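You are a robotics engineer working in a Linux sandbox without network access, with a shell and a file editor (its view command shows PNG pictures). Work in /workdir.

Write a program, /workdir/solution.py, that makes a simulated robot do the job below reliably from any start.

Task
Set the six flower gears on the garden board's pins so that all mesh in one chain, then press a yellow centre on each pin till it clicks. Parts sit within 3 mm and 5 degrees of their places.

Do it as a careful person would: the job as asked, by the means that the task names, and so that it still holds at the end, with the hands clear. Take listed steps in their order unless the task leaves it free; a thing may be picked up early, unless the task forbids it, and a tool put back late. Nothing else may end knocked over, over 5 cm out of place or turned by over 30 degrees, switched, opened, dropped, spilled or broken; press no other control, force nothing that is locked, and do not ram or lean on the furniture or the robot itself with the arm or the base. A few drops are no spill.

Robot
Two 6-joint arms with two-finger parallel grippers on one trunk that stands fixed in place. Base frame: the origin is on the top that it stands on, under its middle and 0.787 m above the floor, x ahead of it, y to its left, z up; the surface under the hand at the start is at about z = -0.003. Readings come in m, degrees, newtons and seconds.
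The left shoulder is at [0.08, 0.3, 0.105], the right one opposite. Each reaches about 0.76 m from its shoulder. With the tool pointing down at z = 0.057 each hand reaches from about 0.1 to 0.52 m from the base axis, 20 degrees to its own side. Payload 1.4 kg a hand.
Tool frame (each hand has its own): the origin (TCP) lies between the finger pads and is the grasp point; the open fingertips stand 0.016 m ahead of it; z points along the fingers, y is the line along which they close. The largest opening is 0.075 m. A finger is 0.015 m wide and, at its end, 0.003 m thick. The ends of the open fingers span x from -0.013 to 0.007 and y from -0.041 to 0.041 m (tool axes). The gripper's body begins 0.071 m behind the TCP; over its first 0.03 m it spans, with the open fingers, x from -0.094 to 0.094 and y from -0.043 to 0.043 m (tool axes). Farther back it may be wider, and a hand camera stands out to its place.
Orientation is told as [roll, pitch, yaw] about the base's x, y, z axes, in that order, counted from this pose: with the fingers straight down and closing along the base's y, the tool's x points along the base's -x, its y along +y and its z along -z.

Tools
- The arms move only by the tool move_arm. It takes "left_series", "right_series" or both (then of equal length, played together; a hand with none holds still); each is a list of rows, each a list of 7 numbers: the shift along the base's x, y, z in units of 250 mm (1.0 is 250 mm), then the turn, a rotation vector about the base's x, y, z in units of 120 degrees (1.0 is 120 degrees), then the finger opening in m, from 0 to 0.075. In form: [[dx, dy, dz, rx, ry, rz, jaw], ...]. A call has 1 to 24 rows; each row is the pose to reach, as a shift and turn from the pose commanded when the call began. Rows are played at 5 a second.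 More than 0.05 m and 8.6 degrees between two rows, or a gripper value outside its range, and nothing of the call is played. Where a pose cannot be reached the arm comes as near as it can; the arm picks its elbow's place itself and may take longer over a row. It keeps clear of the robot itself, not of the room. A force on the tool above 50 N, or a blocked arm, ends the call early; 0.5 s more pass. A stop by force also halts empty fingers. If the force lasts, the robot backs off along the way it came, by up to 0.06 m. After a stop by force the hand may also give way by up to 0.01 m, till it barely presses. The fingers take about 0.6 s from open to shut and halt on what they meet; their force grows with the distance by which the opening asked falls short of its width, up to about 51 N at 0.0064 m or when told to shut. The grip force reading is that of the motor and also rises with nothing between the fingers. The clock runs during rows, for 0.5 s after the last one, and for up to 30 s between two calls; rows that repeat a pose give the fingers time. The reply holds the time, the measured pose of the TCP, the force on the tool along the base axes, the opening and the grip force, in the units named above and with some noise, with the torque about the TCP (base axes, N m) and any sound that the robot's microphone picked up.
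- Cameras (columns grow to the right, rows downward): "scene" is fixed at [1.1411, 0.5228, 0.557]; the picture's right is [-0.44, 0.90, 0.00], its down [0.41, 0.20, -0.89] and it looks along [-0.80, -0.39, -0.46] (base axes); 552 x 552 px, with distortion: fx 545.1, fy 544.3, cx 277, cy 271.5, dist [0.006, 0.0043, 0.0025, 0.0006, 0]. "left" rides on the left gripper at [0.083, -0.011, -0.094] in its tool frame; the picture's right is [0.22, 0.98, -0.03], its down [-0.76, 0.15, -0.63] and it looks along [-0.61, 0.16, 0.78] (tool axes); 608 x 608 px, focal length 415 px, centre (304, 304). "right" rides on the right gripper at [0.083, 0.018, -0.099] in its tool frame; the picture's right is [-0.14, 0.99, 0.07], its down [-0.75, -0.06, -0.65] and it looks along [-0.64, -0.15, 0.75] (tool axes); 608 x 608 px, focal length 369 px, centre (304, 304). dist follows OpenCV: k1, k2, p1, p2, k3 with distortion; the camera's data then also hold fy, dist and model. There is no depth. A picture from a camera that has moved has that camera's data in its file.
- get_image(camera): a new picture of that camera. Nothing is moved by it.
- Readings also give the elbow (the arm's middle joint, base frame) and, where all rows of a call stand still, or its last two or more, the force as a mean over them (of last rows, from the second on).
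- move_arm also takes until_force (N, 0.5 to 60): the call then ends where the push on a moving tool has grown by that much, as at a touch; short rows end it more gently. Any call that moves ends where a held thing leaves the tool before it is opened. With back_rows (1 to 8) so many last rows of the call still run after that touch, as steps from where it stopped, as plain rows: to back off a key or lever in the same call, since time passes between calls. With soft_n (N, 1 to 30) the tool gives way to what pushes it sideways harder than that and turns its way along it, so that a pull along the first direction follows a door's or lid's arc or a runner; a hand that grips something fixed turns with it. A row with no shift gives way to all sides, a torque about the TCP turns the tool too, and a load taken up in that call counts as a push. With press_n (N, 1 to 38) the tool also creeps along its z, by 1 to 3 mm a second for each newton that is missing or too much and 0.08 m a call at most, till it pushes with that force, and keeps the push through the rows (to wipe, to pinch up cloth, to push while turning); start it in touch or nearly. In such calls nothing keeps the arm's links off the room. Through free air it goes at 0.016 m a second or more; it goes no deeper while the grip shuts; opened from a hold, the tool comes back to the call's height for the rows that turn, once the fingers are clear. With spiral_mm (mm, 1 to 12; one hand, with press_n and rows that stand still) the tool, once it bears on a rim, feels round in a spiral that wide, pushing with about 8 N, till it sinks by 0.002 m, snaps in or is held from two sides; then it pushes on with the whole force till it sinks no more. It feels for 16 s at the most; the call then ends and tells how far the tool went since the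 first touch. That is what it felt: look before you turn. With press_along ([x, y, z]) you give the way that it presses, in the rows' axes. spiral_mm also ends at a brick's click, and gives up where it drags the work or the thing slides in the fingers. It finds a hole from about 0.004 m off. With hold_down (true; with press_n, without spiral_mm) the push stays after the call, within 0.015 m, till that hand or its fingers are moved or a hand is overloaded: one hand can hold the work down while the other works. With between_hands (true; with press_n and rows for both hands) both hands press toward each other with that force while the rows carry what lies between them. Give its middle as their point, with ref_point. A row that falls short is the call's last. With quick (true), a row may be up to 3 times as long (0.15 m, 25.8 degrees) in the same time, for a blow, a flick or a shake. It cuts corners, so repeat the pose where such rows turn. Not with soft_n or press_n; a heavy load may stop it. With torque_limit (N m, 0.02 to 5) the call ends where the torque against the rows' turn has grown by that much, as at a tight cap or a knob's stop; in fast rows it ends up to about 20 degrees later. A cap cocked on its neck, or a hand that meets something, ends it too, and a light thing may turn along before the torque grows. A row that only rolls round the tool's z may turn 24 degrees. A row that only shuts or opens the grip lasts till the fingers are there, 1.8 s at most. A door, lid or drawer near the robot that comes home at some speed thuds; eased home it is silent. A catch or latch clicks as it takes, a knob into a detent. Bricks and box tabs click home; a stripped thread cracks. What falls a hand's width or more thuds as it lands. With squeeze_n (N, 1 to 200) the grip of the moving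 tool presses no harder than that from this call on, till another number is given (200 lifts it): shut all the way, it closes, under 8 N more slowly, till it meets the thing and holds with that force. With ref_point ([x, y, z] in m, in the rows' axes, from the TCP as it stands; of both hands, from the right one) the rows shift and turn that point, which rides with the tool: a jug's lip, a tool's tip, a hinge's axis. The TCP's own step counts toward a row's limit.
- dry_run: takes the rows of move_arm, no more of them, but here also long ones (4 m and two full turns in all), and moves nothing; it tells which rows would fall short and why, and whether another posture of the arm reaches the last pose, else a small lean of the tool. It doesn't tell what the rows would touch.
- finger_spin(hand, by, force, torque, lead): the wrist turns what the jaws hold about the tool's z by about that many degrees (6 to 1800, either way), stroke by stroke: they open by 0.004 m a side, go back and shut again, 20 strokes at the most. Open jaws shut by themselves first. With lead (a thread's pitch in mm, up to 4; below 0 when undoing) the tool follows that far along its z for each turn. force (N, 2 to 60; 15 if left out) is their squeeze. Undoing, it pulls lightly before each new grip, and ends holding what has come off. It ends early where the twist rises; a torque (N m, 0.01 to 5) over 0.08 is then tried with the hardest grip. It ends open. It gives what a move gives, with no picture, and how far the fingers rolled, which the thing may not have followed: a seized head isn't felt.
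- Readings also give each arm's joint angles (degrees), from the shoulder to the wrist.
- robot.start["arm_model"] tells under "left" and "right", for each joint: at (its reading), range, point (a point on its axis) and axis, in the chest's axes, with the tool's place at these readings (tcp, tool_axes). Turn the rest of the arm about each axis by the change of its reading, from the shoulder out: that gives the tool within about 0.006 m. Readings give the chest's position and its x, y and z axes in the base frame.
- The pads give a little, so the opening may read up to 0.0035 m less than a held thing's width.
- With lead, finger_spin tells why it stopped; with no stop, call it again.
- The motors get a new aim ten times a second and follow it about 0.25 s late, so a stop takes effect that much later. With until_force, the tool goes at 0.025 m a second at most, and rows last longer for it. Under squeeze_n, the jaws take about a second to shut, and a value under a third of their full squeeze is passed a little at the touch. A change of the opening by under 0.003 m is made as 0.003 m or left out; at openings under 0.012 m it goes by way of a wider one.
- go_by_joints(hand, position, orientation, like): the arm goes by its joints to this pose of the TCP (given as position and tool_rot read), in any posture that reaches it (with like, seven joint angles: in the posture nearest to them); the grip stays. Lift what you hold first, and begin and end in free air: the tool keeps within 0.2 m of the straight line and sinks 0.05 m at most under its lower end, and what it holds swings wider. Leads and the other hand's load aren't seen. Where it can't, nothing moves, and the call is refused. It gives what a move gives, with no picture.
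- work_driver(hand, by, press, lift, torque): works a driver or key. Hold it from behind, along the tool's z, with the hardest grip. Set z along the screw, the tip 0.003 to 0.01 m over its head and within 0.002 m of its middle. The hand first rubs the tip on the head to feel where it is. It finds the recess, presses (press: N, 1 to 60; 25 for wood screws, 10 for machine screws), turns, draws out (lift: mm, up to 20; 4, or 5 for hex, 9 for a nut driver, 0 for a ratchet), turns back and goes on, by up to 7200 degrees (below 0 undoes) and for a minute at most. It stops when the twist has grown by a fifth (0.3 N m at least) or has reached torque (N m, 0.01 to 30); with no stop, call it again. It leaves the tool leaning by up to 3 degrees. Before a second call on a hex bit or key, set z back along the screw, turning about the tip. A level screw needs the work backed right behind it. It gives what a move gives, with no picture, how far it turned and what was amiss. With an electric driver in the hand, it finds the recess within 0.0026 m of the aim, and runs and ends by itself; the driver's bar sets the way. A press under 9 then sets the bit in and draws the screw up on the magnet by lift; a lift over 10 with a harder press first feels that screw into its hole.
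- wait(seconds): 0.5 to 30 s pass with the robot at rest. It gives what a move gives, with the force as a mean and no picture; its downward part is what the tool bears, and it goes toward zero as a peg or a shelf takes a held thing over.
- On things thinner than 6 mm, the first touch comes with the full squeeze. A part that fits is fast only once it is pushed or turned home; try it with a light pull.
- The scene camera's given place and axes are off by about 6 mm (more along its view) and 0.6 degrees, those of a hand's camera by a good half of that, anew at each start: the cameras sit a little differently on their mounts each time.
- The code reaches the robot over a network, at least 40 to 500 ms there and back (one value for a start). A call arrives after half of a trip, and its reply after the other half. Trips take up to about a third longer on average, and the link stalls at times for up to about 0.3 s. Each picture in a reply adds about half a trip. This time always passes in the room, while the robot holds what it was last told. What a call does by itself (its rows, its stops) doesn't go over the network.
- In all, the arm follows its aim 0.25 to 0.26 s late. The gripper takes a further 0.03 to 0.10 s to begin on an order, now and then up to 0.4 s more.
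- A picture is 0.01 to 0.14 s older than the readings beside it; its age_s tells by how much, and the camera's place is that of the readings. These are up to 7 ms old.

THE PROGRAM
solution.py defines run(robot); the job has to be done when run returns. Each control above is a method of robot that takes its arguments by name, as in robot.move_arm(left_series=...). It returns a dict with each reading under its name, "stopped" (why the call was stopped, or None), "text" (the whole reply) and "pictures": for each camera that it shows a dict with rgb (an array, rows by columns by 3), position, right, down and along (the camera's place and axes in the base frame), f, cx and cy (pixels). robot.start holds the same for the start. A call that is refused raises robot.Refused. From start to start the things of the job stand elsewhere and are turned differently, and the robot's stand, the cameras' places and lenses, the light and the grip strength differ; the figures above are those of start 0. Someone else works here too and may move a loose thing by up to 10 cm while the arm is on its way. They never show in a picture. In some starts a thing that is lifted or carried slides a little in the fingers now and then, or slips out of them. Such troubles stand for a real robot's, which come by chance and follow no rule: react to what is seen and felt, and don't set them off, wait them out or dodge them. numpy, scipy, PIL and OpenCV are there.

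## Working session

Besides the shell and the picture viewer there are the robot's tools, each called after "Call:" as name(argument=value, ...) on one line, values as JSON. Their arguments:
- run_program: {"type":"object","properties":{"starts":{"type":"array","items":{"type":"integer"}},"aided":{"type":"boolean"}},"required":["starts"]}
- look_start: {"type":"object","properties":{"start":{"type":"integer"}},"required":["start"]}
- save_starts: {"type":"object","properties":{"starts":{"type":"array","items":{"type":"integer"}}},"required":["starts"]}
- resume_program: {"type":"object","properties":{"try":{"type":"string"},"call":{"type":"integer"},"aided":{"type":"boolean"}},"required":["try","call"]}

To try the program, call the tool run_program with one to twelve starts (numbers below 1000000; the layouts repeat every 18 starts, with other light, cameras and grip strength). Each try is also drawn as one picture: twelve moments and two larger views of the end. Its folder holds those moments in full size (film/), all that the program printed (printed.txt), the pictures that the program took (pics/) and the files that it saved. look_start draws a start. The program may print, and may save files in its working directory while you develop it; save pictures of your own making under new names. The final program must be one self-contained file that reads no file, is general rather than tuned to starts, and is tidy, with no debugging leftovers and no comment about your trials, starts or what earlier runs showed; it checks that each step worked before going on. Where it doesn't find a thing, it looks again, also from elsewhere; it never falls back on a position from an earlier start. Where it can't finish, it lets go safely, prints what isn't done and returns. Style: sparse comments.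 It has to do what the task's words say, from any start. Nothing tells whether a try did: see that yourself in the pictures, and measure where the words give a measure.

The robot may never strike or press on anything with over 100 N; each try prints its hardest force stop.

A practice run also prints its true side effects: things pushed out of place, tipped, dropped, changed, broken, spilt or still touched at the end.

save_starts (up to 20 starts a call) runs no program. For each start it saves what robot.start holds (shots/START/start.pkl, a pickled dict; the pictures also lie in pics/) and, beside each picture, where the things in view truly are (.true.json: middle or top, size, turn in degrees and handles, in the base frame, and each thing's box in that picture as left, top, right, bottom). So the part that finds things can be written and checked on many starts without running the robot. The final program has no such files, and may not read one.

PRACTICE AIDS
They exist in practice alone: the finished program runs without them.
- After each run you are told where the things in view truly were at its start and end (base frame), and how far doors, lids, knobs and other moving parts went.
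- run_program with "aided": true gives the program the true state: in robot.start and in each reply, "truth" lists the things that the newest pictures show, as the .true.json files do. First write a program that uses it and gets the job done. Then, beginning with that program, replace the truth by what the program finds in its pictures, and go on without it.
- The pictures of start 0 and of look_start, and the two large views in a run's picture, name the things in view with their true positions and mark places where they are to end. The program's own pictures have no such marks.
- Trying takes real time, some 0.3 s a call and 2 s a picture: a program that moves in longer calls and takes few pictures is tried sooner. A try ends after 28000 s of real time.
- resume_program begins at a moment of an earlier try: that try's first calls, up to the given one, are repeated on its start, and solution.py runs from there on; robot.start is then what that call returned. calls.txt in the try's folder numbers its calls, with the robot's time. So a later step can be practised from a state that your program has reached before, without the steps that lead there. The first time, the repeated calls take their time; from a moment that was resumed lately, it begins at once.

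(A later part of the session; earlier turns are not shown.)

```bash
cd /workdir && cat src/arm.py src/log.py
```

```text
# ---------------------------------------------------------------- the arms

OPEN = 0.075
LIMITS = np.array([[-125, 100], [-60, 112], [20, 168], [-85, 85], [30, 150], [-112, 112]])
READY = np.array([0, 25, 75, 80, 90, 0.0])
STIFFNESS = np.array([80, 80, 80, 10, 10, 10]) * RAD


def within_limits(q, margin):
    return q is not None and ((q > LIMITS[:, 0] + margin) & (q < LIMITS[:, 1] - margin)).all()


def string_of_balls(a, b, radius, count):
    return np.c_[np.linspace(a, b, count), np.full(count, radius)]


def gripper_balls(width, eye):
    corners = [box((back, (back + front) / 2, front), (0, thick), (z,)) * MM + [0, width / 2, 0]
               for z, back, front, thick in FINGER_SECTIONS]
    finger = np.vstack([np.linspace(a, b, n) for a, b, n in zip(corners, corners[1:], (5, 3, 2))]).reshape(-1, 3)
    fingers = np.vstack([finger, finger * [1, -1, 1]])
    body = box((-0.08, -0.04, 0), (-0.04, 0, 0.04), (-0.078,))
    return np.vstack([np.c_[fingers, np.zeros(len(fingers))], np.c_[body, np.full(len(body), 0.025)],
                      string_of_balls([-0.044, 0, -0.11], [-0.044, 0, -0.19], 0.036, 3),
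                      np.r_[eye[:3, 3] - 0.008 * eye[:3, 2], 0.018]])


class Arm:
    """Postures are joint readings; poses are where the tool truly is, by the calibration."""

    def __init__(self, robot, side):
        self.robot, self.side = robot, side
        self.chain = Chain(robot.start["arm_model"][side], np.array(robot.start["chest position"]))
        self.error, self.trim = np.zeros(len(Chain.ERROR_SPREAD)), np.zeros(6)
        self.jaw, self.held, self.grip = OPEN, None, None
        self.sweeps, self.clicked = 0, False
        self.note(robot.start)
        self.aim = self.first = self.q
        view = View(robot.start["pictures"][side])
        self.mount = find_mount(view, inv(self.chain.forward(self.q)[0]) @ view.pose, self.width)

    def listen(self, reply):
        self.clicked |= any(word in str(reply.get("heard")) for word in ("snap", "click"))
        return reply

    def note(self, reply):
        roll, pitch, yaw = reply[self.side + "_tool_rot"]
        axes = spin(yaw) @ rot([0, pitch * RAD, 0]) @ rot([roll * RAD, 0, 0]) @ FINGERS_DOWN
        coarse = np.array(reply[self.side + "_joint angles"])[Chain.JOINTS]
        fine = self.chain.solve(frame(axes, reply[self.side + "_position"]), coarse)
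        self.q = coarse if fine is None else fine
        self.width, self.push = reply[self.side + "_width"], reply[self.side + "_contact_force"][2]
        dbg.reply(self, reply)

    def pose(self, q=None):
        return self.chain.true_pose(self.q if q is None else q, self.error)

    def posture(self, goal, near=None, margin=0.0):
        """The joint readings that give the pose goal, or None."""
        if near is None:
            near = READY + np.eye(6)[0] * bearing(goal[:3, 3] - self.chain.foot) * self.chain.axis[0, 2]
        q = self.chain.readings_for(goal, self.error, near)
        if within_limits(q, margin) and self.room_at_foot(q) > 3 * MM * margin:
            return q if within_limits(self.chain.solve(goal, q), margin) else None
        return None

    def room_at_foot(self, q):
        ends = apply(self.chain.forward(q)[0], [self.mount[:3, 3], np.zeros(3)])
        return clearance(np.c_[ends, [0.1, 0.1]], [solid(self.chain.foot, 0.115, 0)])

    def reach(self, goal):
        """The posture for goal; at the edge of the arm's reach the tool leans a little."""
        axis = np.cross(unit(flat3(goal[:3, 3]) - self.chain.foot), UP)
        for lean in (0, 1.5, 3, 5, 8, -3):
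            q = self.posture(frame(rot(axis * lean * RAD) @ goal[:3, :3], goal[:3, 3]), margin=-2.5)
            if q is not None:
                return q
        raise Trouble(f"the {self.side} hand can't reach {goal[:3, 3].round(3)}")

    def balls(self, q, gripper):
        """Centres and radii of balls that fill the arm; gripper has those in the tool's frame."""
        T, p, _ = self.chain.forward(q + self.chain.offsets(q, self.error))
        stand = self.chain.stand(self.error)
        T, p = stand @ T, apply(stand, p)
        links = [string_of_balls(p[1], p[2], 0.04, 6)[1:], string_of_balls(p[2], p[3], 0.042, 6), np.r_[p[4], 0.055]]
        return np.vstack([np.c_[apply(T, gripper[:, :3]), gripper[:, 3]]] + links)

    def gripper(self):
        balls = gripper_balls(max(self.width, self.jaw), self.mount)
        if self.held is None:
            return balls
        skin = apply(self.grip, cylinder(self.held.radius, 0, self.held.height / 2))
        return np.vstack([balls, np.c_[skin, np.zeros(len(skin))], np.r_[self.grip[:3, 3], 0]])

    def look(self):
        view = View(self.listen(self.robot.get_image(camera=self.side))["pictures"][self.side], self)
        view.update()
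        view.hide([apply(inv(self.mount), hull) for hull in gripper_hulls(self.width)])
        return view

    def grips(self, part):
        return abs(self.width + 1.2 * MM - part.grip_width) < 3 * MM

    def held_hulls(self):
        return [apply(inv(self.mount) @ self.grip, hull) for hull in self.held.hulls()] if self.held else []

    def play(self, postures):
        """Commands one posture a row."""
        postures = self.steps([self.aim, postures[0]], 0.04) + postures[1:]
        for first in range(0, len(postures), 24):
            part = postures[first:first + 24]
            origin = self.chain.forward(self.aim)[0]
            poses = [self.chain.forward(q)[0] for q in part]
            rows = [np.r_[(T - origin)[:3, 3] / 0.25, rotvec(T[:3, :3] @ origin[:3, :3].T) / RAD / 120, self.jaw].tolist()
                    for T in poses]
            try:
                reply = self.listen(self.robot.move_arm(**{self.side + "_series": rows}))
            except self.robot.Refused as refusal:
                raise Trouble(f"a move was refused: {refusal}")
            self.note(reply)
            why = reply["stopped"] or next((key for key in reply if "out of reach" in key), None)
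            self.aim = self.q if why else part[-1]
            if why:
                raise Trouble(f"the {self.side} hand was stopped: {why}")

    def steps(self, stations, step):
        """Postures along straight lines in joint space, no more than step apart at the tool."""
        postures = []
        for a, b in zip(stations, stations[1:]):
            speeds = np.array([(b - a) * RAD @ self.chain.motions(q)[1] for q in np.linspace(a, b, 4)])
            count = max(length(speeds[:, :3]).max() / step, length(speeds[:, 3:]).max() / (7 * RAD), 1)
            postures += list(np.linspace(a, b, math.ceil(count) + 1)[1:])
        return postures

    def lifted(self, q, height, reach):
        """A posture over q at that height and within that reach, with as little extra lean as it takes."""
        T = self.pose(q)
        out = flat3(T[:3, 3]) - self.chain.foot
        for extra in range(0, 50, 6):
            axes = rot(np.cross(unit(out), UP) * extra * RAD) @ T[:3, :3]
            for radius in min(length(out), reach) - np.array([0, 0.03, 0.06]):
                found = self.posture(frame(axes, self.chain.foot + unit(out) * radius + UP * max(height, T[2, 3])), q)
                if found is not None:
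                    return found
        return q

    def route(self, goal, solids):
        """The lowest way to the posture goal that keeps clear of solids, or None."""
        gripper, best = self.gripper(), None
        ends = [self.balls(q, gripper) for q in (self.q, goal)]
        gaps = [clearance(end, solids) for end in ends]
        straight = [(0, 1)] if min(end[0, 2] for end in ends) > 0.06 else []
        for height, reach in straight + list(product((0.11, 0.14, 0.18, 0.24, 0.3), (1, 0.4, 0.3))):
            over = [self.lifted(q, height, reach) for q in (self.q, goal)] if height else []
            postures = self.steps([self.aim] + over + [goal], 0.025 if self.held else 0.035)
            spare = 1.0
            for q in postures:
                balls = self.balls(q, gripper)
                needed = min([0.02] + [gap + 0.2 * length(balls[0] - end[0]) - 0.004 for gap, end in zip(gaps, ends)])
                spare = min(spare, clearance(balls, solids) - needed, 3 * (self.room_at_foot(q) + 0.008))
            if best is None or spare > best[0]:
                best = spare, postures
            if spare >= 0:
                break
        return best[1] if best[0] > -0.018 else None

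    def travel(self, goal, solids):
        postures = self.route(goal, solids)
        if postures is None:
            raise Trouble(f"no free way for the {self.side} arm")
        self.trim = np.zeros(6)
        self.play(postures + [goal])

    def glide(self, goal, step=6 * MM):
        """Goes straight to the pose goal."""
        start = self.pose()
        shift, turn = (goal - start)[:3, 3], rotvec(goal[:3, :3] @ start[:3, :3].T)
        count = math.ceil(max(length(shift) / step, length(turn) / (3 * RAD), 1))
        trim = self.trim * (shift[2] < 0)
        self.play([self.reach(frame(rot(turn * t) @ start[:3, :3], start[:3, 3] + shift * t)) + trim
                   for t in np.arange(1, count + 1) / count])

    def settle(self, goal):
        """Comes down onto goal with a fading wobble, so that the joints' friction leaves the same small error."""
        q, over = self.reach(goal), self.reach(raised(goal, 8 * MM))
        course = [(1, 0.7), (1, -0.6), (0.85, 0.45), (0.7, -0.3), (0.55, 0.2), (0.4, -0.1), (0.2, 0), (0, 0)]
        postures = [q + (over - q) * up + wobble * np.array([1, 0, 1, 1.5, 1.5, 1.5]) + self.trim for up, wobble in course]
        self.play(self.steps([self.aim, postures[0]], 0.015) + postures[1:])
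        self.trim = np.clip(self.trim + 0.6 * (q - self.q), -1.5, 1.5)

    def press(self, place, force):
        """Held up at the pose place, pushes straight down: each soft joint is led on by its torque over its stiffness."""
        q = self.reach(place)
        true = self.chain.solve(place, q)
        lead = np.clip(-force * self.chain.motions(true)[1][:, 2] / STIFFNESS,
                       LIMITS[:, 0] - 2.5 - np.minimum(q, true), LIMITS[:, 1] + 2.5 - np.maximum(q, true))
        self.play(self.steps([self.aim, q + lead], 8 * MM) + [q + lead] * 2)

    def set_jaw(self, jaw):
        self.jaw = float(np.clip(jaw, 0, OPEN))
        self.play([self.aim] * 2)


def solid(place, top, radius, half=(0, 0), yaw=0.0):
    """An upright rounded box that reaches down without end."""
    return [place[0], place[1], top, radius, half[0], half[1], math.cos(yaw * RAD), math.sin(yaw * RAD)]


def clearance(balls, solids):
    x, y, top, radius, half_x, half_y, cos, sin = np.asarray(solids).T
    dx, dy = balls[:, :1] - x, balls[:, 1:2] - y
    u, v = np.abs(dx * cos + dy * sin) - half_x, np.abs(dy * cos - dx * sin) - half_y
    beside = np.hypot(np.maximum(u, 0), np.maximum(v, 0)) + np.minimum(np.maximum(u, v), 0) - radius
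    above = balls[:, 2:3] - top
    gaps = np.hypot(np.maximum(beside, 0), np.maximum(above, 0)) + np.minimum(np.maximum(beside, above), 0)
    return (gaps - balls[:, 3:]).min()


import pickle, traceback, time as _time, zlib
LOG, MOVES, LINES = [], [], []
_print=print
def print(*a):
    if not str(a[0]).startswith('Setback'): _print(*a)
class Tap:
    def __init__(s,robot): s.r=robot; s.start=robot.start; s.Refused=robot.Refused; s.n=0; s.time=0
    def get_image(s,**k):
        s.n+=1; s.last=s.r.get_image(**k); return s.last
    def move_arm(s,**k):
        s.n+=1; r=s.r.move_arm(**k); s.time=r['time']; return r
    def __getattr__(s,n):
        s.n+=1; return getattr(s.r,n)
def dbg(*a):
    LINES.append('%d %.0f '%(dbg.tap.n,dbg.tap.time)+' '.join(str(round(float(x),3) if isinstance(x,float) else x) for x in a).replace('np.float64',''))
dbg.done=lambda item: LOG[-1].update(seat=item.seat,released=True,done=item.part.name)
dbg.reply=lambda a,r: vars(a).update(reply=r,load=np.r_[r[a.side+"_contact_force"],r[a.side+"_wrist_torque"]])
dbg.note=lambda view,**k: view.log.update(k)
_look,_play,_run=Arm.look,Arm.play,run
def look(self):
    v=_look(self); r=self.robot.last; pic=dict(r['pictures'][self.side])
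    pic['rgb']=cv2.imencode('.png',np.ascontiguousarray(pic['rgb'],np.uint8),[cv2.IMWRITE_PNG_COMPRESSION,1])[1]
    v.log=dict(side=self.side,q=self.q,pic=pic,truth=r.get('truth'),width=self.width,call=self.robot.n,error=self.error,mount=self.mount,
        tag='/'.join(f.name for f in traceback.extract_stack()[-4:-1]),held=self.held and self.held.name,grip=self.grip)
    v.number=len(LOG); LOG.append(v.log); return v
def play(self,postures,**k):
    try: return _play(self,postures,**k)
    finally: MOVES.append(dict(side=self.side,aim=self.aim,q=self.q,load=self.load,call=self.robot.n,rows=len(postures),jaw=self.jaw,
        reply={a:b for a,b in self.reply.items() if a not in('pictures','truth','arm_model')},tag='/'.join(f.name for f in traceback.extract_stack()[-4:-1])))
Arm.look,Arm.play=look,play
_travel=Arm.travel
def travel(self,goal,solids):
    n=self.held and self.held.name.split()[-1]
    if n and DROPS.get(n,0)>0 and not self.held.turn and 'lower' in [f.name for f in traceback.extract_stack()] and RNG.random()<0.6:
        P=self.route(goal,solids)
        if P and len(P)>4:
            DROPS[n]-=1; k=RNG.integers(1,len(P)-2); self.play(P[:k]); self.jaw=self.width+0.006; self.play(P[k:k+3]); self.set_jaw(0)
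            raise Trouble('DEV DROP')
    _travel(self,goal,solids)
Arm.travel=travel
DROPS=globals().get('DROPS',{}); RNG=np.random.default_rng()
def run(robot):
    dbg.tap=Tap(robot); t0=_time.process_time()
    try: _run(dbg.tap)
    except Exception: dbg(traceback.format_exc()); print(traceback.format_exc()[-400:])
    finally:
        b=dbg.job.room.board; dbg('cpu',_time.process_time()-t0,'pictures',len(LOG))
        open('dbg.txt','w').write('\n'.join(LINES)+'\n')
        pickle.dump(dict(start=robot.start,log=LOG,moves=MOVES,board=b and vars(b)),open('log.pkl','wb'))
```

```bash
cd /workdir && cat src/room.py
```

```text
# ---------------------------------------------------------------- what is on the table

SWIVEL = np.eye(6)[0]
NEAR_SWEEP, FAR_SWEEP = np.array([0, -18, 94, 83, 58, 110.0]), np.array([0, 15, 55, 80, 120, -105.0])
SWEEP = [NEAR_SWEEP + SWIVEL * a for a in range(-100, 39, 23)] + [FAR_SWEEP + SWIVEL * a for a in range(55, -26, -20)]
PARKED = np.array([-25, -8, 80, 80, 90, 0.0])
MAST = solid((0.02, 0), 1.0, 0.05)
RIM_HEIGHT = 11 * MM


def table_grid(step):
    return np.stack(np.meshgrid(np.arange(-0.05, 0.85, step), np.arange(-0.85, 0.85, step)), -1)


def mosaic(views, images, grid, z):
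    """The mean of images over the views, laid on the level z."""
    total, weight = 0, 0.3
    for view, image in zip(views, images):
        uv = view.project(flat3(grid, z))
        seen = view.sees(uv)[..., None]
        total, weight = total + sample(image, uv).reshape(grid.shape[:2] + (-1,)) * seen, weight + seen
    return (total / weight).astype(np.float32)


def blobs(image, radius):
    """How far each place stands out from its surroundings, along the line where it does so least."""
    smooth, ways = blur(image, radius / 3), np.round(circle(8)[:4, :2] * 1.6 * radius).astype(int)
    return smooth - np.max([np.roll(smooth, way, (0, 1)) + np.roll(smooth, -way, (0, 1)) for way in ways], axis=0) / 2


def tall_things(views, table):
    """Heights over a grid of what stands up: places that, seen from any side, hide the table behind them."""
    grid = table_grid(0.008)

    def shades():
        return (np.log(blur(view.smooth, 2) + 25) for view in views)

    def layer(images, z):
        spots = [view.project(flat3(grid, z)) for view in views]
        return (np.array([sample(image, uv) for image, uv in zip(images, spots)]),
                np.array([view.sees(uv) for view, uv in zip(views, spots)]))

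    def middle(colours, seen):
        ranked = np.sort(np.where(seen[..., None], colours, 9), axis=0)
        return np.take_along_axis(ranked, (seen.sum(0) // 2)[None, ..., None], 0)[0]

    def differs(change):
        return length(change - 0.7 * change.mean(-1, keepdims=True))

    colours, seen = layer(shades(), table)
    gains = np.zeros((len(views), 1, 1, 3), np.float32)
    for _ in range(4):
        ground = middle(colours - gains, seen)
        gains[:, 0, 0] = [np.median((c - ground)[s], axis=0) if s.any() else np.zeros(3) for c, s in zip(colours, seen)]
    odd = []
    for view, shade, gain in zip(views, shades(), gains):
        pixels = np.stack(np.meshgrid(*map(np.arange, view.size)), -1)
        cells = (view.on_plane(pixels, table)[..., :2] - grid[0, 0]) / 0.008
        odd.append(np.clip(differs(shade - gain - sample(ground, cells)) / 0.1 - 1, 0, 1))
    levels, evidence = np.arange(0.04, 0.24, 0.012), []
    for level in levels:
        values, seen = layer(odd, table + level)
        evidence.append(blur((values * seen).sum(0) / (seen.sum(0) + 1), 0.8) - 0.42)
    standing = np.cumsum(evidence, axis=0)
    heights = levels[(standing >= 0.9 * standing.max(0)).argmax(0)]
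    return grid, heights * (standing[:5].max(0) > 0.3) * (standing.max(0) > 0.6)


def count_near(pose, others, distance):
    return sum(length((pose - other)[:2, 3]) < distance for other in others)


def part_solids(part, pose):
    hulls = [apply(pose, hull) for hull in part.hulls()]
    return [solid(h.mean(0), h[:, 2].max(), length((h - h.mean(0))[:, :2]).max()) for h in hulls]


class Item:
    """A gear or centre: pose is where it lies, if that is known; seat is its pose on the board once it is on a pin."""

    def __init__(self, part):
        self.kind, self.part, self.pose, self.seat = part, part, None, None
        self.last_place, self.walls, self.failed_yaws = None, [], []
        self.missed = self.put_down = self.sought = False

    def lose(self, place, put_down=False):
        self.pose, self.seat, self.last_place, self.failed_yaws = None, None, place, []
        self.put_down, self.sought = put_down, False

    def hindrance(self, yaw, lean):
        """A cost for gripping across a rim, in a way that has failed, or with the camera too low to see the item."""
        across = sum(np.clip(3 * abs(wrap(yaw - wall, 180)) - 15, 0, 70) for wall in self.walls)
        failed = sum(max(70 - 2 * abs(wrap(yaw - bad, 180)), 0) for bad in self.failed_yaws)
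        behind_rim = any(abs(wrap(wall - yaw)) > 120 for wall in self.walls)
        return across + failed + 4 * max(lean - (10 if self.missed else 25 if behind_rim else 90), 0)


class Room:
    def __init__(self, arms):
        self.arms, self.board, self.sights = arms, None, []
        self.table, self.items, self.mirages, self.vacated = 0.0, [], [], []
        self.clutter, self.lowest_look = [], 0.25

    def placed(self, without=()):
        """The items whose places are known, with their poses."""
        poses = [(item, item.pose if item.seat is None else self.board.pose @ item.seat) for item in self.items]
        return [(item, pose) for item, pose in poses if pose is not None and item not in without]

    def solids(self, without=()):
        board, found = self.board, [MAST, solid((0, 0), self.table - 0.003, 2)] + self.clutter
        if board:
            found.append(solid(board.pose[:, 3], board.pose[2, 3], 0.004, board.half, bearing(board.pose[:, 0])))
            found += [solid(p, p[2] + board.pin_height, PIN_RADIUS) for p in apply(board.pose, board.pins)]
        return found + [s for item, pose in self.placed(without) for s in part_solids(item.part, pose)]

    def ground(self, place):
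        """The point under place on which a part would lie: on a seated gear, on the board, or on the table or a tray."""
        discs = [pose[2, 3] + DISC for item, pose in self.placed() if item.seat is not None
                 and isinstance(item.part, Gear) and length(place[:2] - pose[:2, 3]) < item.part.radius]
        return flat3(place, max(discs, default=self.board.pose[2, 3] if self.board.beyond(place) < 0 else self.table + 0.003))

    def free_spots(self, item):
        """Level places where item can be put down: where gears lay, and on the board."""
        board, solids = self.board, self.solids([item])
        spots = self.vacated + list(apply(board.pose, box(*[np.linspace(-h, h, 7) for h in board.half - 0.02], (0,))))
        ring = np.c_[np.vstack([circle(24) * r for r in np.linspace(0, item.part.radius + 0.01, 7)]), np.zeros(7 * 24)]
        return [spot for spot in spots if clearance(ring + [*spot + UP * 4 * MM, 0], solids) > 0]

    def singled_out(self, view, item):
        """The view without the other items of that kind, and without the rims that may stand before item."""
        view, place = copy(view), flat3(item.pose[:3, 3], self.table)
        rim = box((item.part.radius, 0.04), (-0.03, 0.03), (0, RIM_HEIGHT))
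        hulls = [apply(pose, hull) for other, pose in self.placed([item]) if other.kind is item.kind for hull in other.part.hulls()]
        hulls += [apply(frame(spin(wall), place), rim) for wall in item.walls
                  if abs(wrap(wall - bearing(view.pose[:3, 3] - place))) < 75]
        view.hide([apply(inv(view.pose), hull) for hull in hulls])
        return view

    def screened(self, view, pose):
        """The view without the pins, hubs and centres that stand between the camera and a part at pose."""
        board, view = self.board, copy(view)
        hulls = [apply(board.pose, cylinder(PIN_RADIUS, HUB_TOP, board.pin_height) + pin) for pin in board.pins]
        hulls += [apply(place, hull) for item, place in self.placed() if length((place - pose)[:3, 3]) > 12 * MM
                  for hull in item.part.hulls()[isinstance(item.part, Gear):]]
        view.hide([apply(inv(view.pose), hull) for hull in hulls if hull[:, 2].max() > pose[2, 3] + 12 * MM
                   and length(hull.mean(0) - view.pose[:3, 3]) < length((pose - view.pose)[:3, 3])])
        return view

    def park(self, arm):
        if np.abs(arm.q - PARKED).max() > 5:
            arm.travel(PARKED, self.solids())

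    def go(self, arm, posture, without=()):
        for other in self.arms:
            if other is not arm:
                self.park(other)
        arm.travel(posture, self.solids(without))

    def sweep(self, arm):
        """Views of all the table on the arm's side; each sweep takes them from other places than the one before."""
        views, shift = [], (0, 9, -7)[arm.sweeps % 3]
        arm.sweeps += 1
        for posture in SWEEP + shift * SWIVEL:
            if arm.route(posture, self.solids()):
                self.go(arm, posture)
                views.append(arm.look())
        return views

    def peer(self, arm, target, roll, nearest):
        """A view of target, from no nearer than nearest, with the wrist rolled; None if there is no place for it."""
        gripper, solids, yaw = arm.gripper(), self.solids(), bearing(target - arm.chain.foot)
        for farther, aside, lean, sideways in product((0, 0.05, 0.1, 0.16, 0.24), (0, 0.25, -0.25), range(0, 41, 10), (0.2, 0)):
            axes = tool_axes(yaw, lean) @ rot([sideways * roll * RAD, 0, 0]) @ spin(roll)
            sight = unit(np.array([aside, -0.3, 1])) * (nearest + farther)
            goal = frame(axes, target - axes @ apply(arm.mount, sight))
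            if goal[2, 3] > self.lowest_look and (goal @ arm.mount)[2, 3] - target[2] > 0.5 * length(sight):
                q = arm.posture(goal)
                if q is not None and clearance(arm.balls(q, gripper), solids) > 0.03 and arm.route(q, solids):
                    self.go(arm, q)
                    return arm.look()
        return None

    def spot_board(self, views):
        """The board's rough place: where most of the table is green."""
        grid = table_grid(0.01)
        green = blur(mosaic(views, (looks_green(v).astype(np.float32) for v in views), grid, BOARD_HEIGHT), 6)
        if green.max() < 0.15:
            raise Trouble("the garden board isn't in view")
        return flat3(grid.reshape(-1, 2)[green.argmax()], BOARD_HEIGHT)

    def map_board(self, views, spot):
        """Starts the map from the fullest view of the board and adds the others."""
        rectangles = sorted(((*print_rectangle(v, spot), v) for v in views), key=lambda r: -r[0])
        rectangles = [r for r in rectangles if r[0] > 0.15 * rectangles[0][0]]
        if not rectangles:
            raise Trouble("the garden board isn't in view")
        full = [r for r in rectangles if r[0] > 0.9 * rectangles[0][0]]
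        _, pose, scale, first = min(full, key=lambda r: length(r[3].pose[:3, 3] - spot))
        board = self.board = Board(pose, scale)
        sight = board.locate(first, board.locate(first, inv(pose) @ first.pose, 0.02, 5).camera, 0.015, 4)
        board.absorb(sight)
        self.sights, waiting = [sight], [r[3] for r in rectangles if r[3] is not first]
        for shift, turn in ((0.03, 5), (0.01, 2)):
            waiting = [view for view in waiting if not self.add_sight(view, shift, turn)]
            board.adjust(self.sights, 2)
            self.calibrate()

    def add_sight(self, view, shift, turn):
        board = self.board
        view.update()
        sight = board.recognise(view, board.pose, shift, turn)
        if not sight:
            return False
        board.absorb(sight)
        self.sights.append(sight)
        if len(self.sights) in (2, 4, 7):
            board.adjust(self.sights, 1)
        return True

    def calibrate(self):
        """Fits the arms' errors and the board's size so that all sights agree on one level board."""
        count = len(Chain.ERROR_SPREAD)
        spread = np.r_[Chain.ERROR_SPREAD, Chain.ERROR_SPREAD, 0.01, 0.1]
        doubt = np.array([np.hypot(board_doubt(s), np.r_[[0.4 * MM + 0.001 * length(s.camera[:3, 3])] * 3, [0.002] * 3])
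                          for s in self.sights])

        def residuals(y):
            x, poses = y * spread, []
            for s in self.sights:
                arm, seen = s.view.arm, inv(s.camera)
                error = x[self.arms.index(arm) * count:][:count]
                seen[:3, 3] *= 1 + x[-1]
                T = arm.chain.true_pose(s.view.q, error) @ arm.mount @ seen
                poses.append(np.r_[T[:3, 3] - UP * (0.02 + x[-2]), T[2, :2], bearing(T[:3, 0]) * RAD])
            poses = np.array(poses)
            # Only changes from sight to sight count sideways, so a board that was moved makes one outlier.
            slides = wrap(np.diff(poses, axis=0), 2 * math.pi) / np.hypot(doubt[1:], doubt[:-1])
            # In its first posture a tool lies within a few millimetres of where it is read.
            firsts = [(arm.chain.true_pose(arm.first, x[k * count:][:count]) - arm.chain.forward(arm.first)[0])[:3, 3]
                      for k, arm in enumerate(self.arms)]
            return np.r_[(poses / doubt)[:, 2:5].ravel(), slides[:, [0, 1, 5]].ravel()], np.r_[y, np.ravel(firsts) / 0.004]

        y = np.r_[self.arms[0].error, self.arms[1].error, 0, 0] / spread
        y, _ = fit(lambda y: (residuals(y)[0] / 6, y), y, 4, 1e-3)
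        y, _ = fit(residuals, y, 6, 1e-3)
        dbg('calibrate', len(self.sights), residuals(y)[0].std())
        x = y * spread
        self.arms[0].error, self.arms[1].error = x[:count], x[count:2 * count]
        self.board.rescale(1 + x[-1])
        self.board.pose[2, 3] = 0.02 + x[-2]
        for s in self.sights:
            s.camera[:3, 3] *= 1 + x[-1]
            s.view.update()
        self.board.place(self.sights[-1])

    def find(self, views, part, hints):
        """The places where the views show such a part, best first; hints are where one was lost."""
        grid, found, single = table_grid(0.003), [], isinstance(part, Gear)
        colour = mosaic(views, (part.colour(view) for view in views), grid, self.table + 0.014)[..., 0]
        distance = np.min([length(grid - view.pose[:2, 3]) for view in views], axis=0)
        spots = maxima(blobs(colour, part.radius / 0.003) / (1 + (distance / 0.4) ** 4), 0.02, 7)
        for place in hints + [grid[row, col] for col, row in spots[:5 if single and not hints else 20]]:
            match = self.confirm(views, part, frame(None, self.ground(flat3(place))), 1 + bool(hints))
            if match and all(length((match.pose - other.pose)[:2, 3]) > 1.5 * part.radius for other in found):
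                found.append(match)
            if match and single and match.quality > 0.6:
                return [match]
        return sorted(found, key=lambda f: -f.quality)

    def confirm(self, views, part, guess, loose):
        def handicap(view):
            hidden = 1 - view.sees(view.project(apply(guess, circle(12) * (part.radius + 0.01)))).mean()
            way = view.pose[:3, 3] - guess[:3, 3]
            return way @ way / way[2] + hidden + (hidden > 0.5)

        fits = []
        for view in sorted((v for v in views if handicap(v) < 1.3), key=handicap)[:3]:
            match = part.locate(view, Guess(view, guess, (0.016, 0.016, 0.004), part.rocking), loose)
            fits.append(Record(**vars(match), view=view) if match else Record(quality=0))
            if len(fits) == 2 and max(f.quality for f in fits) < 0.4:
                break
        fits.sort(key=lambda f: -f.quality)
        quality = np.mean([f.quality for f in fits[:2]]) if fits else 0
        if quality < 0.3:
            return None
        part, view = fits[0].part, fits[0].view
        pose = view.between(fits[0].pose, self.table, self.board.pose[2, 3] + self.board.pin_height)
        return Record(part=part, pose=pose, quality=quality, walls=part.walls(view, pose))

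    def renew(self, views):
        """Updates where the loose items lie."""
        def in_view(pose):
            return any(v.sees(v.project(pose[:3, 3]), 30) and length((v.pose - pose)[:3, 3]) < 0.45 for v in views)

        loose, views = [item for item in self.items if item.seat is None], [copy(view) for view in views]
        for view in views:
            view.hide([apply(inv(view.pose) @ pose, item.part.hulls()[-1]) for item, pose in self.placed(loose)])
        for part in dict.fromkeys(item.kind for item in loose):
            mine = [item for item in loose if item.kind is part]
            found = self.find(views, part, [i.last_place for i in mine if i.pose is None and i.last_place is not None])
            dbg('found', part.name, [(round(float(f.quality), 2), f.part.turn) for f in found[:8]])
            taken = [self.board.pose @ item.seat for item in self.items if item.seat is not None and item.kind is part]
            taken += [item.pose for item in loose if part is self.cap and item.kind is not part and item.pose is not None]
            options = [f for f in found if f.quality > part.fair + 0.05 * count_near(f.pose, self.mirages, 0.012)]
            options += [Record(**vars(i), quality=0.65 if in_view(i.pose) else 2) for i in mine if i.pose is not None]
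            for item in mine:
                item.pose, item.last_place = None, item.last_place if item.pose is None else item.pose[:3, 3]
            for option in sorted(options, key=lambda o: -o.quality):
                if mine and not count_near(option.pose, taken, 1.5 * part.radius):
                    item = min(mine, key=lambda i: 9 if i.last_place is None else length(i.last_place - option.pose[:3, 3]))
                    mine.remove(item)
                    item.part, item.pose, item.walls = option.part, option.pose, option.walls
                    item.missed = count_near(item.pose, self.mirages, 0.012) > 0
                    taken.append(item.pose)

    def seek(self, lost):
        """Looks for any of the lost items: round their last places, then all over the table."""
        views = []
        for item in lost:
            item.sought = True
        for place in [item.last_place for item in lost if item.last_place is not None] + [None]:
            for arm in sorted(self.arms, key=lambda arm: -length(arm.q - PARKED) if place is None else length(place - arm.chain.foot)):
                more = self.sweep(arm) if place is None else list(filter(None, [self.peer(arm, place, r, 0.28) for r in (-80, 80)]))
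                if more:
                    views += more
                    self.renew(views)
                if any(item.pose is not None for item in lost):
                    return
        raise Trouble(f"the {lost[0].part.name} is nowhere to be seen")

    def seek_board(self):
        board = self.board
        for arm, roll in product(sorted(self.arms, key=lambda arm: -length(arm.q - PARKED)), (80, -80, 0, 50, -50)):
            view = self.peer(arm, board.pose[:3, 3], roll, 0.33)
            if view is None:
                continue
            view.hide(arm.held_hulls())
            area, pose, _ = print_rectangle(view, board.pose[:3, 3])
            if area:
                yaw = bearing(board.pose[:, 0])
                pose = frame(spin(yaw + wrap(bearing(pose[:, 0]) - yaw, 90)), pose[:3, 3])
                for guess in [board.pose] + [pose @ frame(spin(turn)) for turn in (0, 180, 90, -90)]:
                    sight = board.recognise(view, guess, 0.03, 5)
                    if sight:
                        dbg('board found', view.number, len(sight.seen), len(sight.uv))
                        return board.place(sight)
                board.pose = pose
        raise Trouble("the garden board isn't in view")

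    def survey(self):
        self.board = None
        for arm in self.arms:
            arm.play(arm.steps([arm.aim, arm.lifted(arm.q, 0.2, 1), arm.lifted(arm.q, 0.3, 1)], 0.035))
        views = self.sweep(self.arms[0]) + self.sweep(self.arms[1])
        spot = self.spot_board(views)
        views += filter(None, [self.peer(arm, spot, roll, 0.33) for arm in self.arms[::-1] for roll in (-100, -65, 65, 100)])
        self.map_board(views, spot)
        board = self.board
        board.choose_pins(self.sights)
        self.table = board.pose[2, 3] - BOARD_HEIGHT * board.pin_height / PIN_HEIGHT
        for view in views:
            view.update()
        self.gears, self.cap = [Gear(colour, board.part_scale()) for colour in board.colours], Cap(board.part_scale())
        self.items = [Item(part) for part in self.gears + [self.cap] * len(board.pins)]
        self.renew(views)
        self.find_clutter(views)

    def find_clutter(self, views):
        grid, heights = tall_things(views, self.table)
        cells = flat3(grid)
        known = self.board.beyond(cells) < 0.012
        for item in self.items:
            if item.pose is not None:
                known |= length(cells - flat3(item.pose[:3, 3])) < item.part.radius + 0.015
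        for arm in self.arms:
            known |= length(cells - arm.chain.foot) < 0.09
        count, labels = cv2.connectedComponents(((heights > 0) & ~known).astype(np.uint8))
        self.clutter, self.lowest_look = [], 0.1
        for cell in (labels == k for k in range(1, count)):
            centre, size, angle = cv2.minAreaRect(grid[cell].astype(np.float32))
            if cell.sum() >= 4:
                self.clutter.append(solid(centre, self.table + np.percentile(heights[cell], 70), 0.006, np.array(size) / 2, angle))
        dbg('clutter', np.round(self.clutter, 2)[:, [0, 1, 2, 4, 5]].tolist() if self.clutter else '')
```

```bash
cd /workdir && cat src/job.py
```

```text
# ---------------------------------------------------------------- the job

PAD, FINGERTIPS = np.array([-1.5, 0, 11]) * MM, np.array([[-7, 0, 16.5], [5.3, 0, 16.1]]) * MM
OVER_PINS = 14 * MM
PRESS_FORCES = (10, 18, 26, 34, 42)
ATTEMPTS = 12


def hold_on(part, yaw, lean):
    """The tool's pose on a part, in the part's frame."""
    axes = tool_axes(yaw, lean)
    return frame(axes, flat3(-axes @ PAD, part.grip_floor + part.tip_gap - (FINGERTIPS @ axes[2]).min()))


def before(arm, pose, distance):
    """Where the tool waits to go to pose: back along the fingers or, near the arm's foot, over it."""
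    back = pose @ frame(None, -UP * distance)
    return raised(pose, distance) if arm.posture(back) is None else back


def persist(step, attempts, tidy=lambda: None):
    for _ in range(attempts):
        try:
            step()
            return True
        except (Trouble, ValueError, cv2.error) as trouble:
            print(f"Setback: {trouble}.")
            dbg('TROUBLE', trouble if isinstance(trouble, Trouble) else traceback.format_exc())
        with suppress(Trouble):
            tidy()
    return False


class Job:
    def __init__(self, robot):
        self.arms = [Arm(robot, "left"), Arm(robot, "right")]
        self.room = Room(self.arms)
        self.gears, self.caps = {}, {}
        self.load = None

    # planning

    def target(self, item, pin):
        """The poses in which item may sit at that pin, and what the hand must keep clear of there."""
        part, board, step, phase = item.part, self.room.board, 15.0, 0.0
        if isinstance(part, Gear) and pin > 0:
            neighbour, line, step = self.gears[pin - 1], bearing(board.pins[pin] - board.pins[pin - 1]), part.step / RAD
            phase = line + 180 + step * (0.5 - (bearing(neighbour.seat[:, 0]) - line) * RAD / neighbour.part.step)
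        gear = self.gears.get(pin)
        solids = self.room.solids([item, gear]) + (part_solids(gear.part, board.pose @ gear.seat)[::2] if gear else [])
        poses = [board.pose @ frame(spin(phase + a), board.pins[pin] + UP * part.seat_height) for a in np.arange(0, 359, step)]
        return Record(poses=poses, solids=solids, final=True, tip=0)

    def detours(self, item, pin):
        """Targets on the way to the pin: they tip a fallen centre toward upright, or bring a part to a handier place."""
        part, solids = item.part, self.room.solids([item])
        end = item.pose[:3, 3] if part.turn else apply(self.room.board.pose, self.room.board.pins[pin])
        foot = min((arm.chain.foot for arm in self.arms), key=lambda foot: length(foot - end))
        spots = sorted(self.room.free_spots(item), key=lambda s: abs(length(s - foot) - 0.27) + 2 * (s[2] - self.room.table))
        for tip, spot in product((RIGHTING[part.turn], 0) if part.turn else (0,), spots):
            if (length(spot - foot) < 0.42) if tip else (length(spot - item.pose[:3, 3]) > 0.02 or part.lying):
                yaws = bearing(spot - foot) + (np.array([-90, 90, -70, 70, -110, 110]) if part.turn else np.arange(0, 360, 30))
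                tipped = part.resting(part.turn - tip) @ inv(part.body) if tip else frame()
                yield Record(poses=[frame(spin(yaw), spot) @ tipped for yaw in yaws], solids=solids, final=False, tip=tip)

    def spare_room(self, arm, pose, hold, part, solids, margin):
        """The arm's clearance with that hold on a part at pose; minus one where it can't reach there and lift from there."""
        goal = pose @ hold
        outward = 3.5 * MM * margin * unit(goal[:3, 3] - arm.chain.foot)
        q = arm.posture(frame(None, UP * self.lift(pose) + outward) @ goal, margin=margin)
        q = None if q is None else arm.posture(goal, q, margin)
        return -1 if q is None else clearance(arm.balls(q, gripper_balls(part.opening, arm.mount)), solids)

    def best_end(self, arm, part, hold, target, margin):
        """The cost and the pose of the best way to set a part, held so, on target."""
        def aside(pose):
            goal = pose @ hold
            return abs(wrap(bearing(goal[:, 1]) - 90 - bearing(goal[:3, 3] - arm.chain.foot)))

        # An upside-down centre can be tipped either way about the line along which the fingers close.
        facings = [frame(spin(side - bearing(hold[:, 1]))) for side in (90, -90)] if part.turn == 180 else [frame()]
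        best = math.inf, None
        for pose in sorted((pose @ facing for pose in target.poses for facing in facings), key=aside):
            if aside(pose) < 115 and 0.2 * aside(pose) < best[0]:
                spare = self.spare_room(arm, pose, hold, part, target.solids, margin)
                cost = 0.2 * aside(pose) + 3 * max(8 - spare / MM, 0)
                if spare > (0.7 * margin if target.final else -1) * MM and cost < best[0]:
                    best = cost, pose
        return best

    def holds(self, item, margin):
        """The ways in which a hand can pick item up, cheapest first."""
        part, found = item.part, []
        solids = self.room.solids([item]) + part_solids(part, item.pose)[2:]
        for arm, lean in product(self.arms, range(-40 if part.turn else 0, 50, 5)):
            way, own = item.pose[:3, 3] - arm.chain.foot, bearing(item.pose[:, 0])
            yaws = [line + turn for line in ([own] if part.lying else item.walls) for turn in (0, 180)]
            yaws += [] if part.lying else list(bearing(way) + np.arange(-90, 91, 15))
            for yaw in yaws if length(way) < 0.72 else ():
                hold = hold_on(part, yaw - own, lean)
                spare = self.spare_room(arm, item.pose, hold, part, solids, margin)
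                if spare > (margin - 2) * MM:
                    cost = abs(lean) + 0.15 * abs(wrap(yaw - bearing(way))) + 20 * length(way) + 3 * max(8 - spare / MM, 0)
                    cost += item.hindrance(yaw, lean) + part.crank * max(abs(wrap(yaw - own)) - 140, 0) * (0.1 + lean / 50)
                    found.append(Record(arm=arm, hold=hold, yaw=yaw, lean=lean, cost=cost))
                    dbg.note(Record(log=vars(found[-1])), text=(arm.side, lean, round(wrap(yaw - bearing(way))), round(spare / MM)))
        return sorted(found, key=lambda h: h.cost)

    def plan(self, item, targets, margin):
        """The hold that best serves both to pick item up and to set it on the first possible target, or None."""
        holds = self.holds(item, margin)
        bearable = math.inf if item.put_down else 35 + min((item.hindrance(h.yaw, h.lean) for h in holds), default=0)
        for target in targets:
            best, lowest = None, math.inf
            for h in holds:
                if h.cost < lowest and not (target.final and item.hindrance(h.yaw, h.lean) > bearable):
                    cost, end = self.best_end(h.arm, item.part, h.hold, target, margin)
                    if h.cost + cost < lowest and h.arm.posture(before(h.arm, item.pose @ h.hold, 50 * MM)) is not None:
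                        best, lowest = Record(**vars(h), item=item, end=end, final=target.final), h.cost + cost
            if best:
                dbg('plan', item.part.name, item.part.turn, best.text, round(lowest), margin, '' if target.final else ('DETOUR', target.tip, best.end[:3, 3].round(3).tolist()))
                return best
        return None

    def best_plan(self, kind, pin):
        items = self.choices(kind, pin)
        for direct, margin, item in product((True, False), (2, 0), items):
            if not (direct and item.part.turn):
                plan = self.plan(item, [self.target(item, pin)] if direct else self.detours(item, pin), margin)
                if plan:
                    return plan
        items[0].lose(items[0].pose[:3, 3])
        raise Trouble(f"no hand can bring the {kind.name} to its pin")

    def lift(self, pose):
        """How far a part at pose has to go straight up."""
        board = self.room.board
        over_pins = board.pose[2, 3] + board.pin_height + OVER_PINS - pose[2, 3]
        return over_pins if board.beyond(pose[:3, 3]) < 0 else 25 * MM

    def choices(self, kind, pin):
        """The loose items of that kind, led by the one that leaves the handiest ones for the later pins."""
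        loose = [item for item in self.room.items if item.kind is kind and item.seat is None]
        lost = [item for item in loose if item.pose is None]
        unsought = [item for item in lost if not item.sought]
        if unsought or lost == loose:
            self.room.seek(unsought or lost)
        open_pins = [pin] + [p for p in self.gears if p != pin and p not in self.caps]
        pins = apply(self.room.board.pose, self.room.board.pins[open_pins])

        def strain(order):
            return sum(min(length(item.pose[:3, 3] - arm.chain.foot) ** 4 + length(place - arm.chain.foot) ** 4
                           for arm in self.arms) for item, place in zip(order, pins))

        return min(permutations(item for item in loose if item.pose is not None), key=strain)

    # looking

    def see_item(self, arm, item, reaches):
        part, whole = item.part, arm.look()
        view = self.room.singled_out(whole, item)
        for reach in reaches:
            loose = reach > 0.01
            match = part.locate(view, Guess(view, item.pose, (reach, reach, 5 * MM), part.rocking if loose else 0.03), loose)
            dbg('see', view.number, match and (match.part.turn, round(match.quality, 2), ((match.pose - item.pose)[:3, 3] / MM).round(1).tolist(), round((match.pose[2, 3] - self.room.table) / MM, 1), round(slant(match.pose), 1), part.walls(whole, match.pose)))
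            if match and match.quality > part.fair - 0.1 * (reach < 0.02) and match.seen > 0.35:
                height, give = item.pose[2, 3], 3 * MM if part.turn else 15 * MM
                pose = view.between(match.pose, max(height - give, self.room.table - 3 * MM), height + give)
                item.pose = pose if isinstance(part, Gear) and slant(pose) > 3 else levelled(pose, part.height / 2)
                item.part, item.walls = match.part, match.part.walls(whole, pose) if loose else item.walls
                dbg.note(view, part=item.part.name, in_camera=inv(view.pose) @ match.pose)
                return
        self.room.mirages.append(item.pose)
        item.lose(item.pose[:3, 3])
        raise Trouble(f"the {part.name} isn't where it was")

    def see_grip(self, arm, view):
        """Updates how the held part lies in the fingers, where it shows well enough."""
        part, tool = arm.held, arm.pose()
        if not arm.grips(part):
            raise Trouble(f"the {part.name} isn't held any more")
        pose = tool @ arm.grip
        view, best = self.room.screened(view, pose), Record(quality=0, pose=pose)
        across = unit(np.cross(tool[:3, 1], (pose - view.pose)[:3, 3]))
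        axes = np.c_[across, tool[:3, 1], np.cross(across, tool[:3, 1])]
        # A centre's outline between the fingers tells neither its distance nor its tilt.
        free = 1 if isinstance(part, Gear) else 0.02
        near, far = ((3, 0.5, 2 * free), (0.02, 0.04, 0.02), 0.45), ((12, 0.5, 6 * free), (0.05, 0.3 * free, 0.05), 0.55)
        for reach, tilt, enough in (near, far):
            match = part.locate(view, Guess(view, pose, np.array(reach) * MM, free * np.array(tilt), axes), reach[2] > 2)
            dbg('grip', view.number, match and (round(match.quality, 2), ((inv(tool) @ match.pose - arm.grip)[:3, 3] / MM).round(1).tolist(), round((inv(tool) @ match.pose)[1, 3] / MM, 2), round(slant(inv(tool @ arm.grip) @ match.pose), 1)), arm.width / MM)
            if match and match.quality > max(enough, best.quality + 0.05):
                best = match
            if best.quality > 0.65:
                break
        dbg.note(view, part=arm.held.name, in_camera=inv(view.pose) @ best.pose)
        arm.grip = inv(tool) @ best.pose

    def see_on_pin(self, view, gear):
        """The pose of a seated gear as this view has it, or None."""
        pose = self.room.board.pose @ gear.seat
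        match = gear.part.locate(self.room.screened(view, pose), Guess(view, pose, (8 * MM, 8 * MM, 3 * MM), 0.03))
        return match.pose if match and match.quality > 0.45 else None

    def see_board(self, arm, view):
        """The board's pose as this view has it."""
        board, view = self.room.board, copy(view)
        guess = inv(board.pose) @ view.pose
        view.hide(arm.held_hulls())
        nearest = sorted(self.gears.values(), key=lambda gear: length((board.pose @ gear.seat - arm.pose())[:2, 3]))[:2]
        gears = [(gear, pose) for gear in nearest for pose in [self.see_on_pin(view, gear)] if pose is not None]
        view.hide([apply(inv(guess) @ i.seat, h) for i in self.room.items if i.seat is not None for h in i.part.hulls()])
        sight = board.locate(view, guess, hints=[(gear.seat[:3, 3], (inv(view.pose) @ pose)[:3, 3]) for gear, pose in gears])
        seen, support = view.pose @ inv(sight.camera), len(sight.seen) + (np.bincount(sight.edges[1]) > 12).sum()
        dbg('board', len(sight.seen), len(sight.uv), (board_doubt(sight)[:3] / MM).round(2).tolist(), ((guess - sight.camera)[:3, 3] / MM).round(1).tolist(), round(slant(seen), 1), [(((inv(seen @ g.seat) @ p)[:3, 3] / MM).round(1).tolist(), round(bearing((inv(seen @ g.seat) @ p)[:, 0]), 1)) for g, p in gears])
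        for gear, pose in gears:
            off = inv(seen @ gear.seat) @ pose
            if length(off[:3, 3]) < 3 * MM:
                gear.seat, support = gear.seat @ frame(spin(bearing(off[:, 0]))), support + 3
        as_expected = length((guess - sight.camera)[:3, 3]) < 9 * MM and slant(seen) < 2
        board.lost = support < max(2 if as_expected else 5, 0.5 * len(sight.uv))
        if board.lost:
            raise Trouble("the board isn't where it was")
        dbg.note(view, camera=sight.camera)
        board.place(sight)
        return seen

    def see_way(self, arm, seat):
        """The tool's pose that puts the held part in seat, and the part's present pose as from that seat."""
        view = arm.look()
        self.see_grip(arm, view)
        dbg.note(view, seat=seat)
        place = self.see_board(arm, view) @ seat
        off = inv(place) @ arm.pose() @ arm.grip
        dbg('OFF', (off[:3, 3] / MM).round(1).tolist(), round(bearing(off[:, 0]), 1), round(slant(off), 1), arm.load[:3].tolist())
        return place @ inv(arm.grip), off

    def see_seated(self, arm, item):
        place, off = self.room.board.pose @ item.seat, None
        for roll in (None, 0, 80, -80):
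            view = arm.look() if roll is None else self.room.peer(arm, place[:3, 3], roll, 0.22)
            if view:
                place, pose = self.see_board(arm, view) @ item.seat, self.see_on_pin(view, item)
                off = None if pose is None else inv(place) @ pose
                dbg.note(view, seat=item.seat, part=item.part.name, in_camera=None if pose is None else inv(view.pose) @ pose, released=True)
                dbg('SEATED', view.number, off is not None and ((off[:3, 3] / MM).round(1).tolist(), round(bearing(off[:, 0]), 1), round(slant(off), 1)))
            if off is not None:
                break
        if off is None or length(off[:2, 3]) > 4 * MM or off[2, 3] > 3 * MM or slant(off) > 4:
            item.lose(place[:3, 3])
            raise Trouble(f"the {item.part.name} doesn't sit on its pin")
        item.seat = item.seat @ frame(spin(bearing(off[:, 0])))

    # handling

    def approach(self, kind, pin):
        """Chooses an item for the pin and brings a hand before it; gives the plan."""
        for look in range(5):
            plan = self.best_plan(kind, pin)
            arm, item, was = plan.arm, plan.item, copy(plan.item)
            arm.jaw = kind.opening
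            self.room.go(arm, arm.reach(before(arm, item.pose @ plan.hold, 50 * MM)))
            self.see_item(arm, item, (16 * MM, 45 * MM))
            change = inv(was.pose) @ item.pose
            if item.part is was.part and length(change[:2, 3]) < 12 * MM and length(rotvec(change[:3, :3])) < 15 * RAD:
                item.walls += [old for old in was.walls if look and all(abs(wrap(old - new)) > 45 for new in item.walls)]
                if item.hindrance(plan.yaw, plan.lean) < was.hindrance(plan.yaw, plan.lean) + 20 or look > 2:
                    return plan
        raise Trouble(f"the {kind.name} doesn't lie still")

    def pick(self, plan):
        arm, item, part = plan.arm, plan.item, plan.item.part
        arm.settle(before(arm, item.pose @ plan.hold, 22 * MM))
        self.see_item(arm, item, (5 * MM,))
        goal, idle = item.pose @ plan.hold, arm.push
        arm.glide(goal)
        for _ in range(2):
            if (arm.pose() - goal)[2, 3] > 1.5 * MM and arm.push < idle + 7:
                dbg('down', ((arm.pose() - goal)[:3, 3] / MM).round(1).tolist())
                arm.play([arm.aim + arm.reach(goal) - arm.q])
        short = (arm.pose() - goal)[2, 3]
        if short > (4 + len(item.failed_yaws)) * MM:
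            item.failed_yaws.append(plan.yaw)
            raise Trouble(f"something beside the {part.name} is in the fingers' way")
        if arm.push > idle + 2.5:
            arm.play([arm.q])
        arm.set_jaw(0)
        dbg('width', arm.width / MM, part.grip_width / MM, ((arm.pose() - goal)[:3, 3] / MM).round(1).tolist())
        if not arm.grips(part):
            item.failed_yaws.append(plan.yaw)
            raise Trouble(f"the {part.name} wasn't gripped")
        self.load = Record(arm=arm, item=item, home=item.pose, tries=0)
        if isinstance(part, Gear) and slant(item.pose) < 1 and self.room.board.beyond(item.pose[:3, 3]) > 0:
            self.room.vacated.append(item.pose[:3, 3])
        arm.held, arm.grip, item.pose = part, inv(arm.pose()) @ item.pose, None
        arm.grip[1, 3] = 0
        arm.glide(raised(goal, self.lift(self.load.home)))
        self.see_grip(arm, arm.look())

    def lower(self, arm, seat):
        """Carries the held part over its pin, lines it up and lowers it into seat."""
        board, part = self.room.board, arm.held
        rise = board.pin_height - seat[2, 3]
        self.room.go(arm, arm.reach(raised(board.pose @ seat @ inv(arm.grip), rise + OVER_PINS)))
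        goal, off = self.see_way(arm, seat)
        for _ in range(5):
            arm.settle(raised(goal, rise + 5 * MM))
            goal, off = self.see_way(arm, seat)
            if length(off[:2, 3]) < 1.5 * MM:
                break
        arm.clicked = False
        entered = raised(goal, rise - 13 * MM)
        arm.glide(entered, 4 * MM)
        goal, off = self.see_way(arm, seat)
        if off[2, 3] > rise - 4 * MM:
            arm.play([arm.reach(frame(None, way * r * MM) @ entered) + arm.trim for r in (3, 5, 7, 0) for way in circle(6)])
            goal, off = self.see_way(arm, seat)
            if off[2, 3] > rise - 4 * MM:
                raise Trouble(f"the {part.name} missed its pin")
        for twist in (0, 0.25, 0.5) if isinstance(part, Gear) else ():
            for turn in dict.fromkeys((twist, -twist, 0)):
                arm.glide(raised(goal @ arm.grip @ frame(rot(UP * turn * part.step)) @ inv(arm.grip), -(5 + 8 * twist) * MM), 4 * MM)
            goal, off = self.see_way(arm, seat)
            if off[2, 3] < 2.5 * MM:
                break
        if isinstance(part, Gear) and off[2, 3] > 5 * MM:
            raise Trouble(f"the {part.name} doesn't go down its pin")
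        return frame(goal[:3, :3], flat3(arm.pose()[:3, 3], goal[2, 3]))

    def click(self, arm, place):
        for forces in (PRESS_FORCES[:-1], PRESS_FORCES):
            for force in forces:
                if not arm.clicked:
                    arm.press(place, force)
                    dbg('press', force, arm.reply.get('heard'), arm.load[:3].tolist())
            arm.press(place, 1)
            if arm.clicked:
                return
            # Let go for a moment, a centre that is held askew settles square on its pin.
            arm.set_jaw(arm.width + 6 * MM)
            arm.set_jaw(0)
        raise Trouble("the yellow centre didn't click")

    def release(self, arm):
        arm.set_jaw(arm.held.opening)
        arm.held = self.load = None

    def withdraw(self, arm):
        """Lifts the hand, and what it holds, straight up and clear of the pins."""
        lowest = arm.pose() @ (arm.grip if arm.held else frame(None, FINGERTIPS[0]))
        if lowest[2, 3] < 0.09 and self.lift(lowest) > 0:
            arm.glide(raised(arm.pose(), self.lift(lowest)))

    def set_down(self, pose):
        arm, item = self.load.arm, self.load.item
        goal = pose @ inv(arm.grip)
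        self.room.go(arm, arm.reach(raised(goal, self.lift(pose))))
        arm.glide(raised(goal, -3 * MM), 4 * MM)
        self.release(arm)
        item.lose(pose[:3, 3], put_down=True)
        self.withdraw(arm)

    def recover(self):
        for arm in self.arms:
            if arm.held:
                arm.set_jaw(0)
                if not arm.grips(arm.held):
                    print(f"The {arm.held.name} has slipped out of the fingers.")
                    self.load.item.lose(flat3(arm.pose()[:3, 3], self.room.table))
                    self.release(arm)
            elif arm.jaw == 0:
                arm.set_jaw(max(arm.width, 0.02) + 12 * MM)
            self.withdraw(arm)

    def mount(self, part, pin):
        room, done = self.room, self.gears if isinstance(part, Gear) else self.caps
        if room.board.lost:
            room.seek_board()
        for _ in range(0 if self.load else 4):
            plan = self.approach(part, pin)
            self.pick(plan)
            if plan.final:
                break
            self.set_down(plan.end)
        if not self.load:
            raise Trouble(f"the {part.name} still doesn't lie ready for its pin")
        arm, item = self.load.arm, self.load.item
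        end = self.best_end(arm, part, inv(arm.grip), self.target(item, pin), -2)[1]
        self.load.tries += 1
        if end is None or item.part.turn or self.load.tries > 2:
            self.set_down(self.load.home)
            raise Trouble(f"the {part.name} needs another grip")
        seat = inv(room.board.pose) @ end
        place = self.lower(arm, seat)
        if isinstance(part, Cap):
            self.click(arm, place)
        else:
            arm.press(place, 1)
        self.release(arm)
        item.seat = seat
        try:
            self.withdraw(arm)
            if isinstance(part, Gear):
                self.see_seated(arm, item)
        except Trouble:
            if item.seat is None:
                raise
        dbg.done(item)
        done[pin] = item

    def work(self):
        room = self.room
        if not persist(room.survey, 3):
            return
        if all(persist(lambda: self.mount(gear, pin), ATTEMPTS, self.recover) for pin, gear in enumerate(room.gears)):
            for pin in 2 * list(self.gears):
                if pin not in self.caps:
                    persist(lambda: self.mount(room.cap, pin), ATTEMPTS // 2, self.recover)

    def finish(self):
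        if self.load and not persist(lambda: self.set_down(self.load.home), 1):
            self.release(self.load.arm)
        for arm in self.arms:
            persist(lambda: self.room.park(arm), 2, self.recover)
        for name, done in (("gears", self.gears), ("centres", self.caps)):
            if len(done) < len(GEARS):
                print(f"Not done: {len(GEARS) - len(done)} of the {name} are not on their pins.")


def run(robot):
    job = Job(robot)
    dbg.job = job
    try:
        job.work()
    finally:
        job.finish()
```

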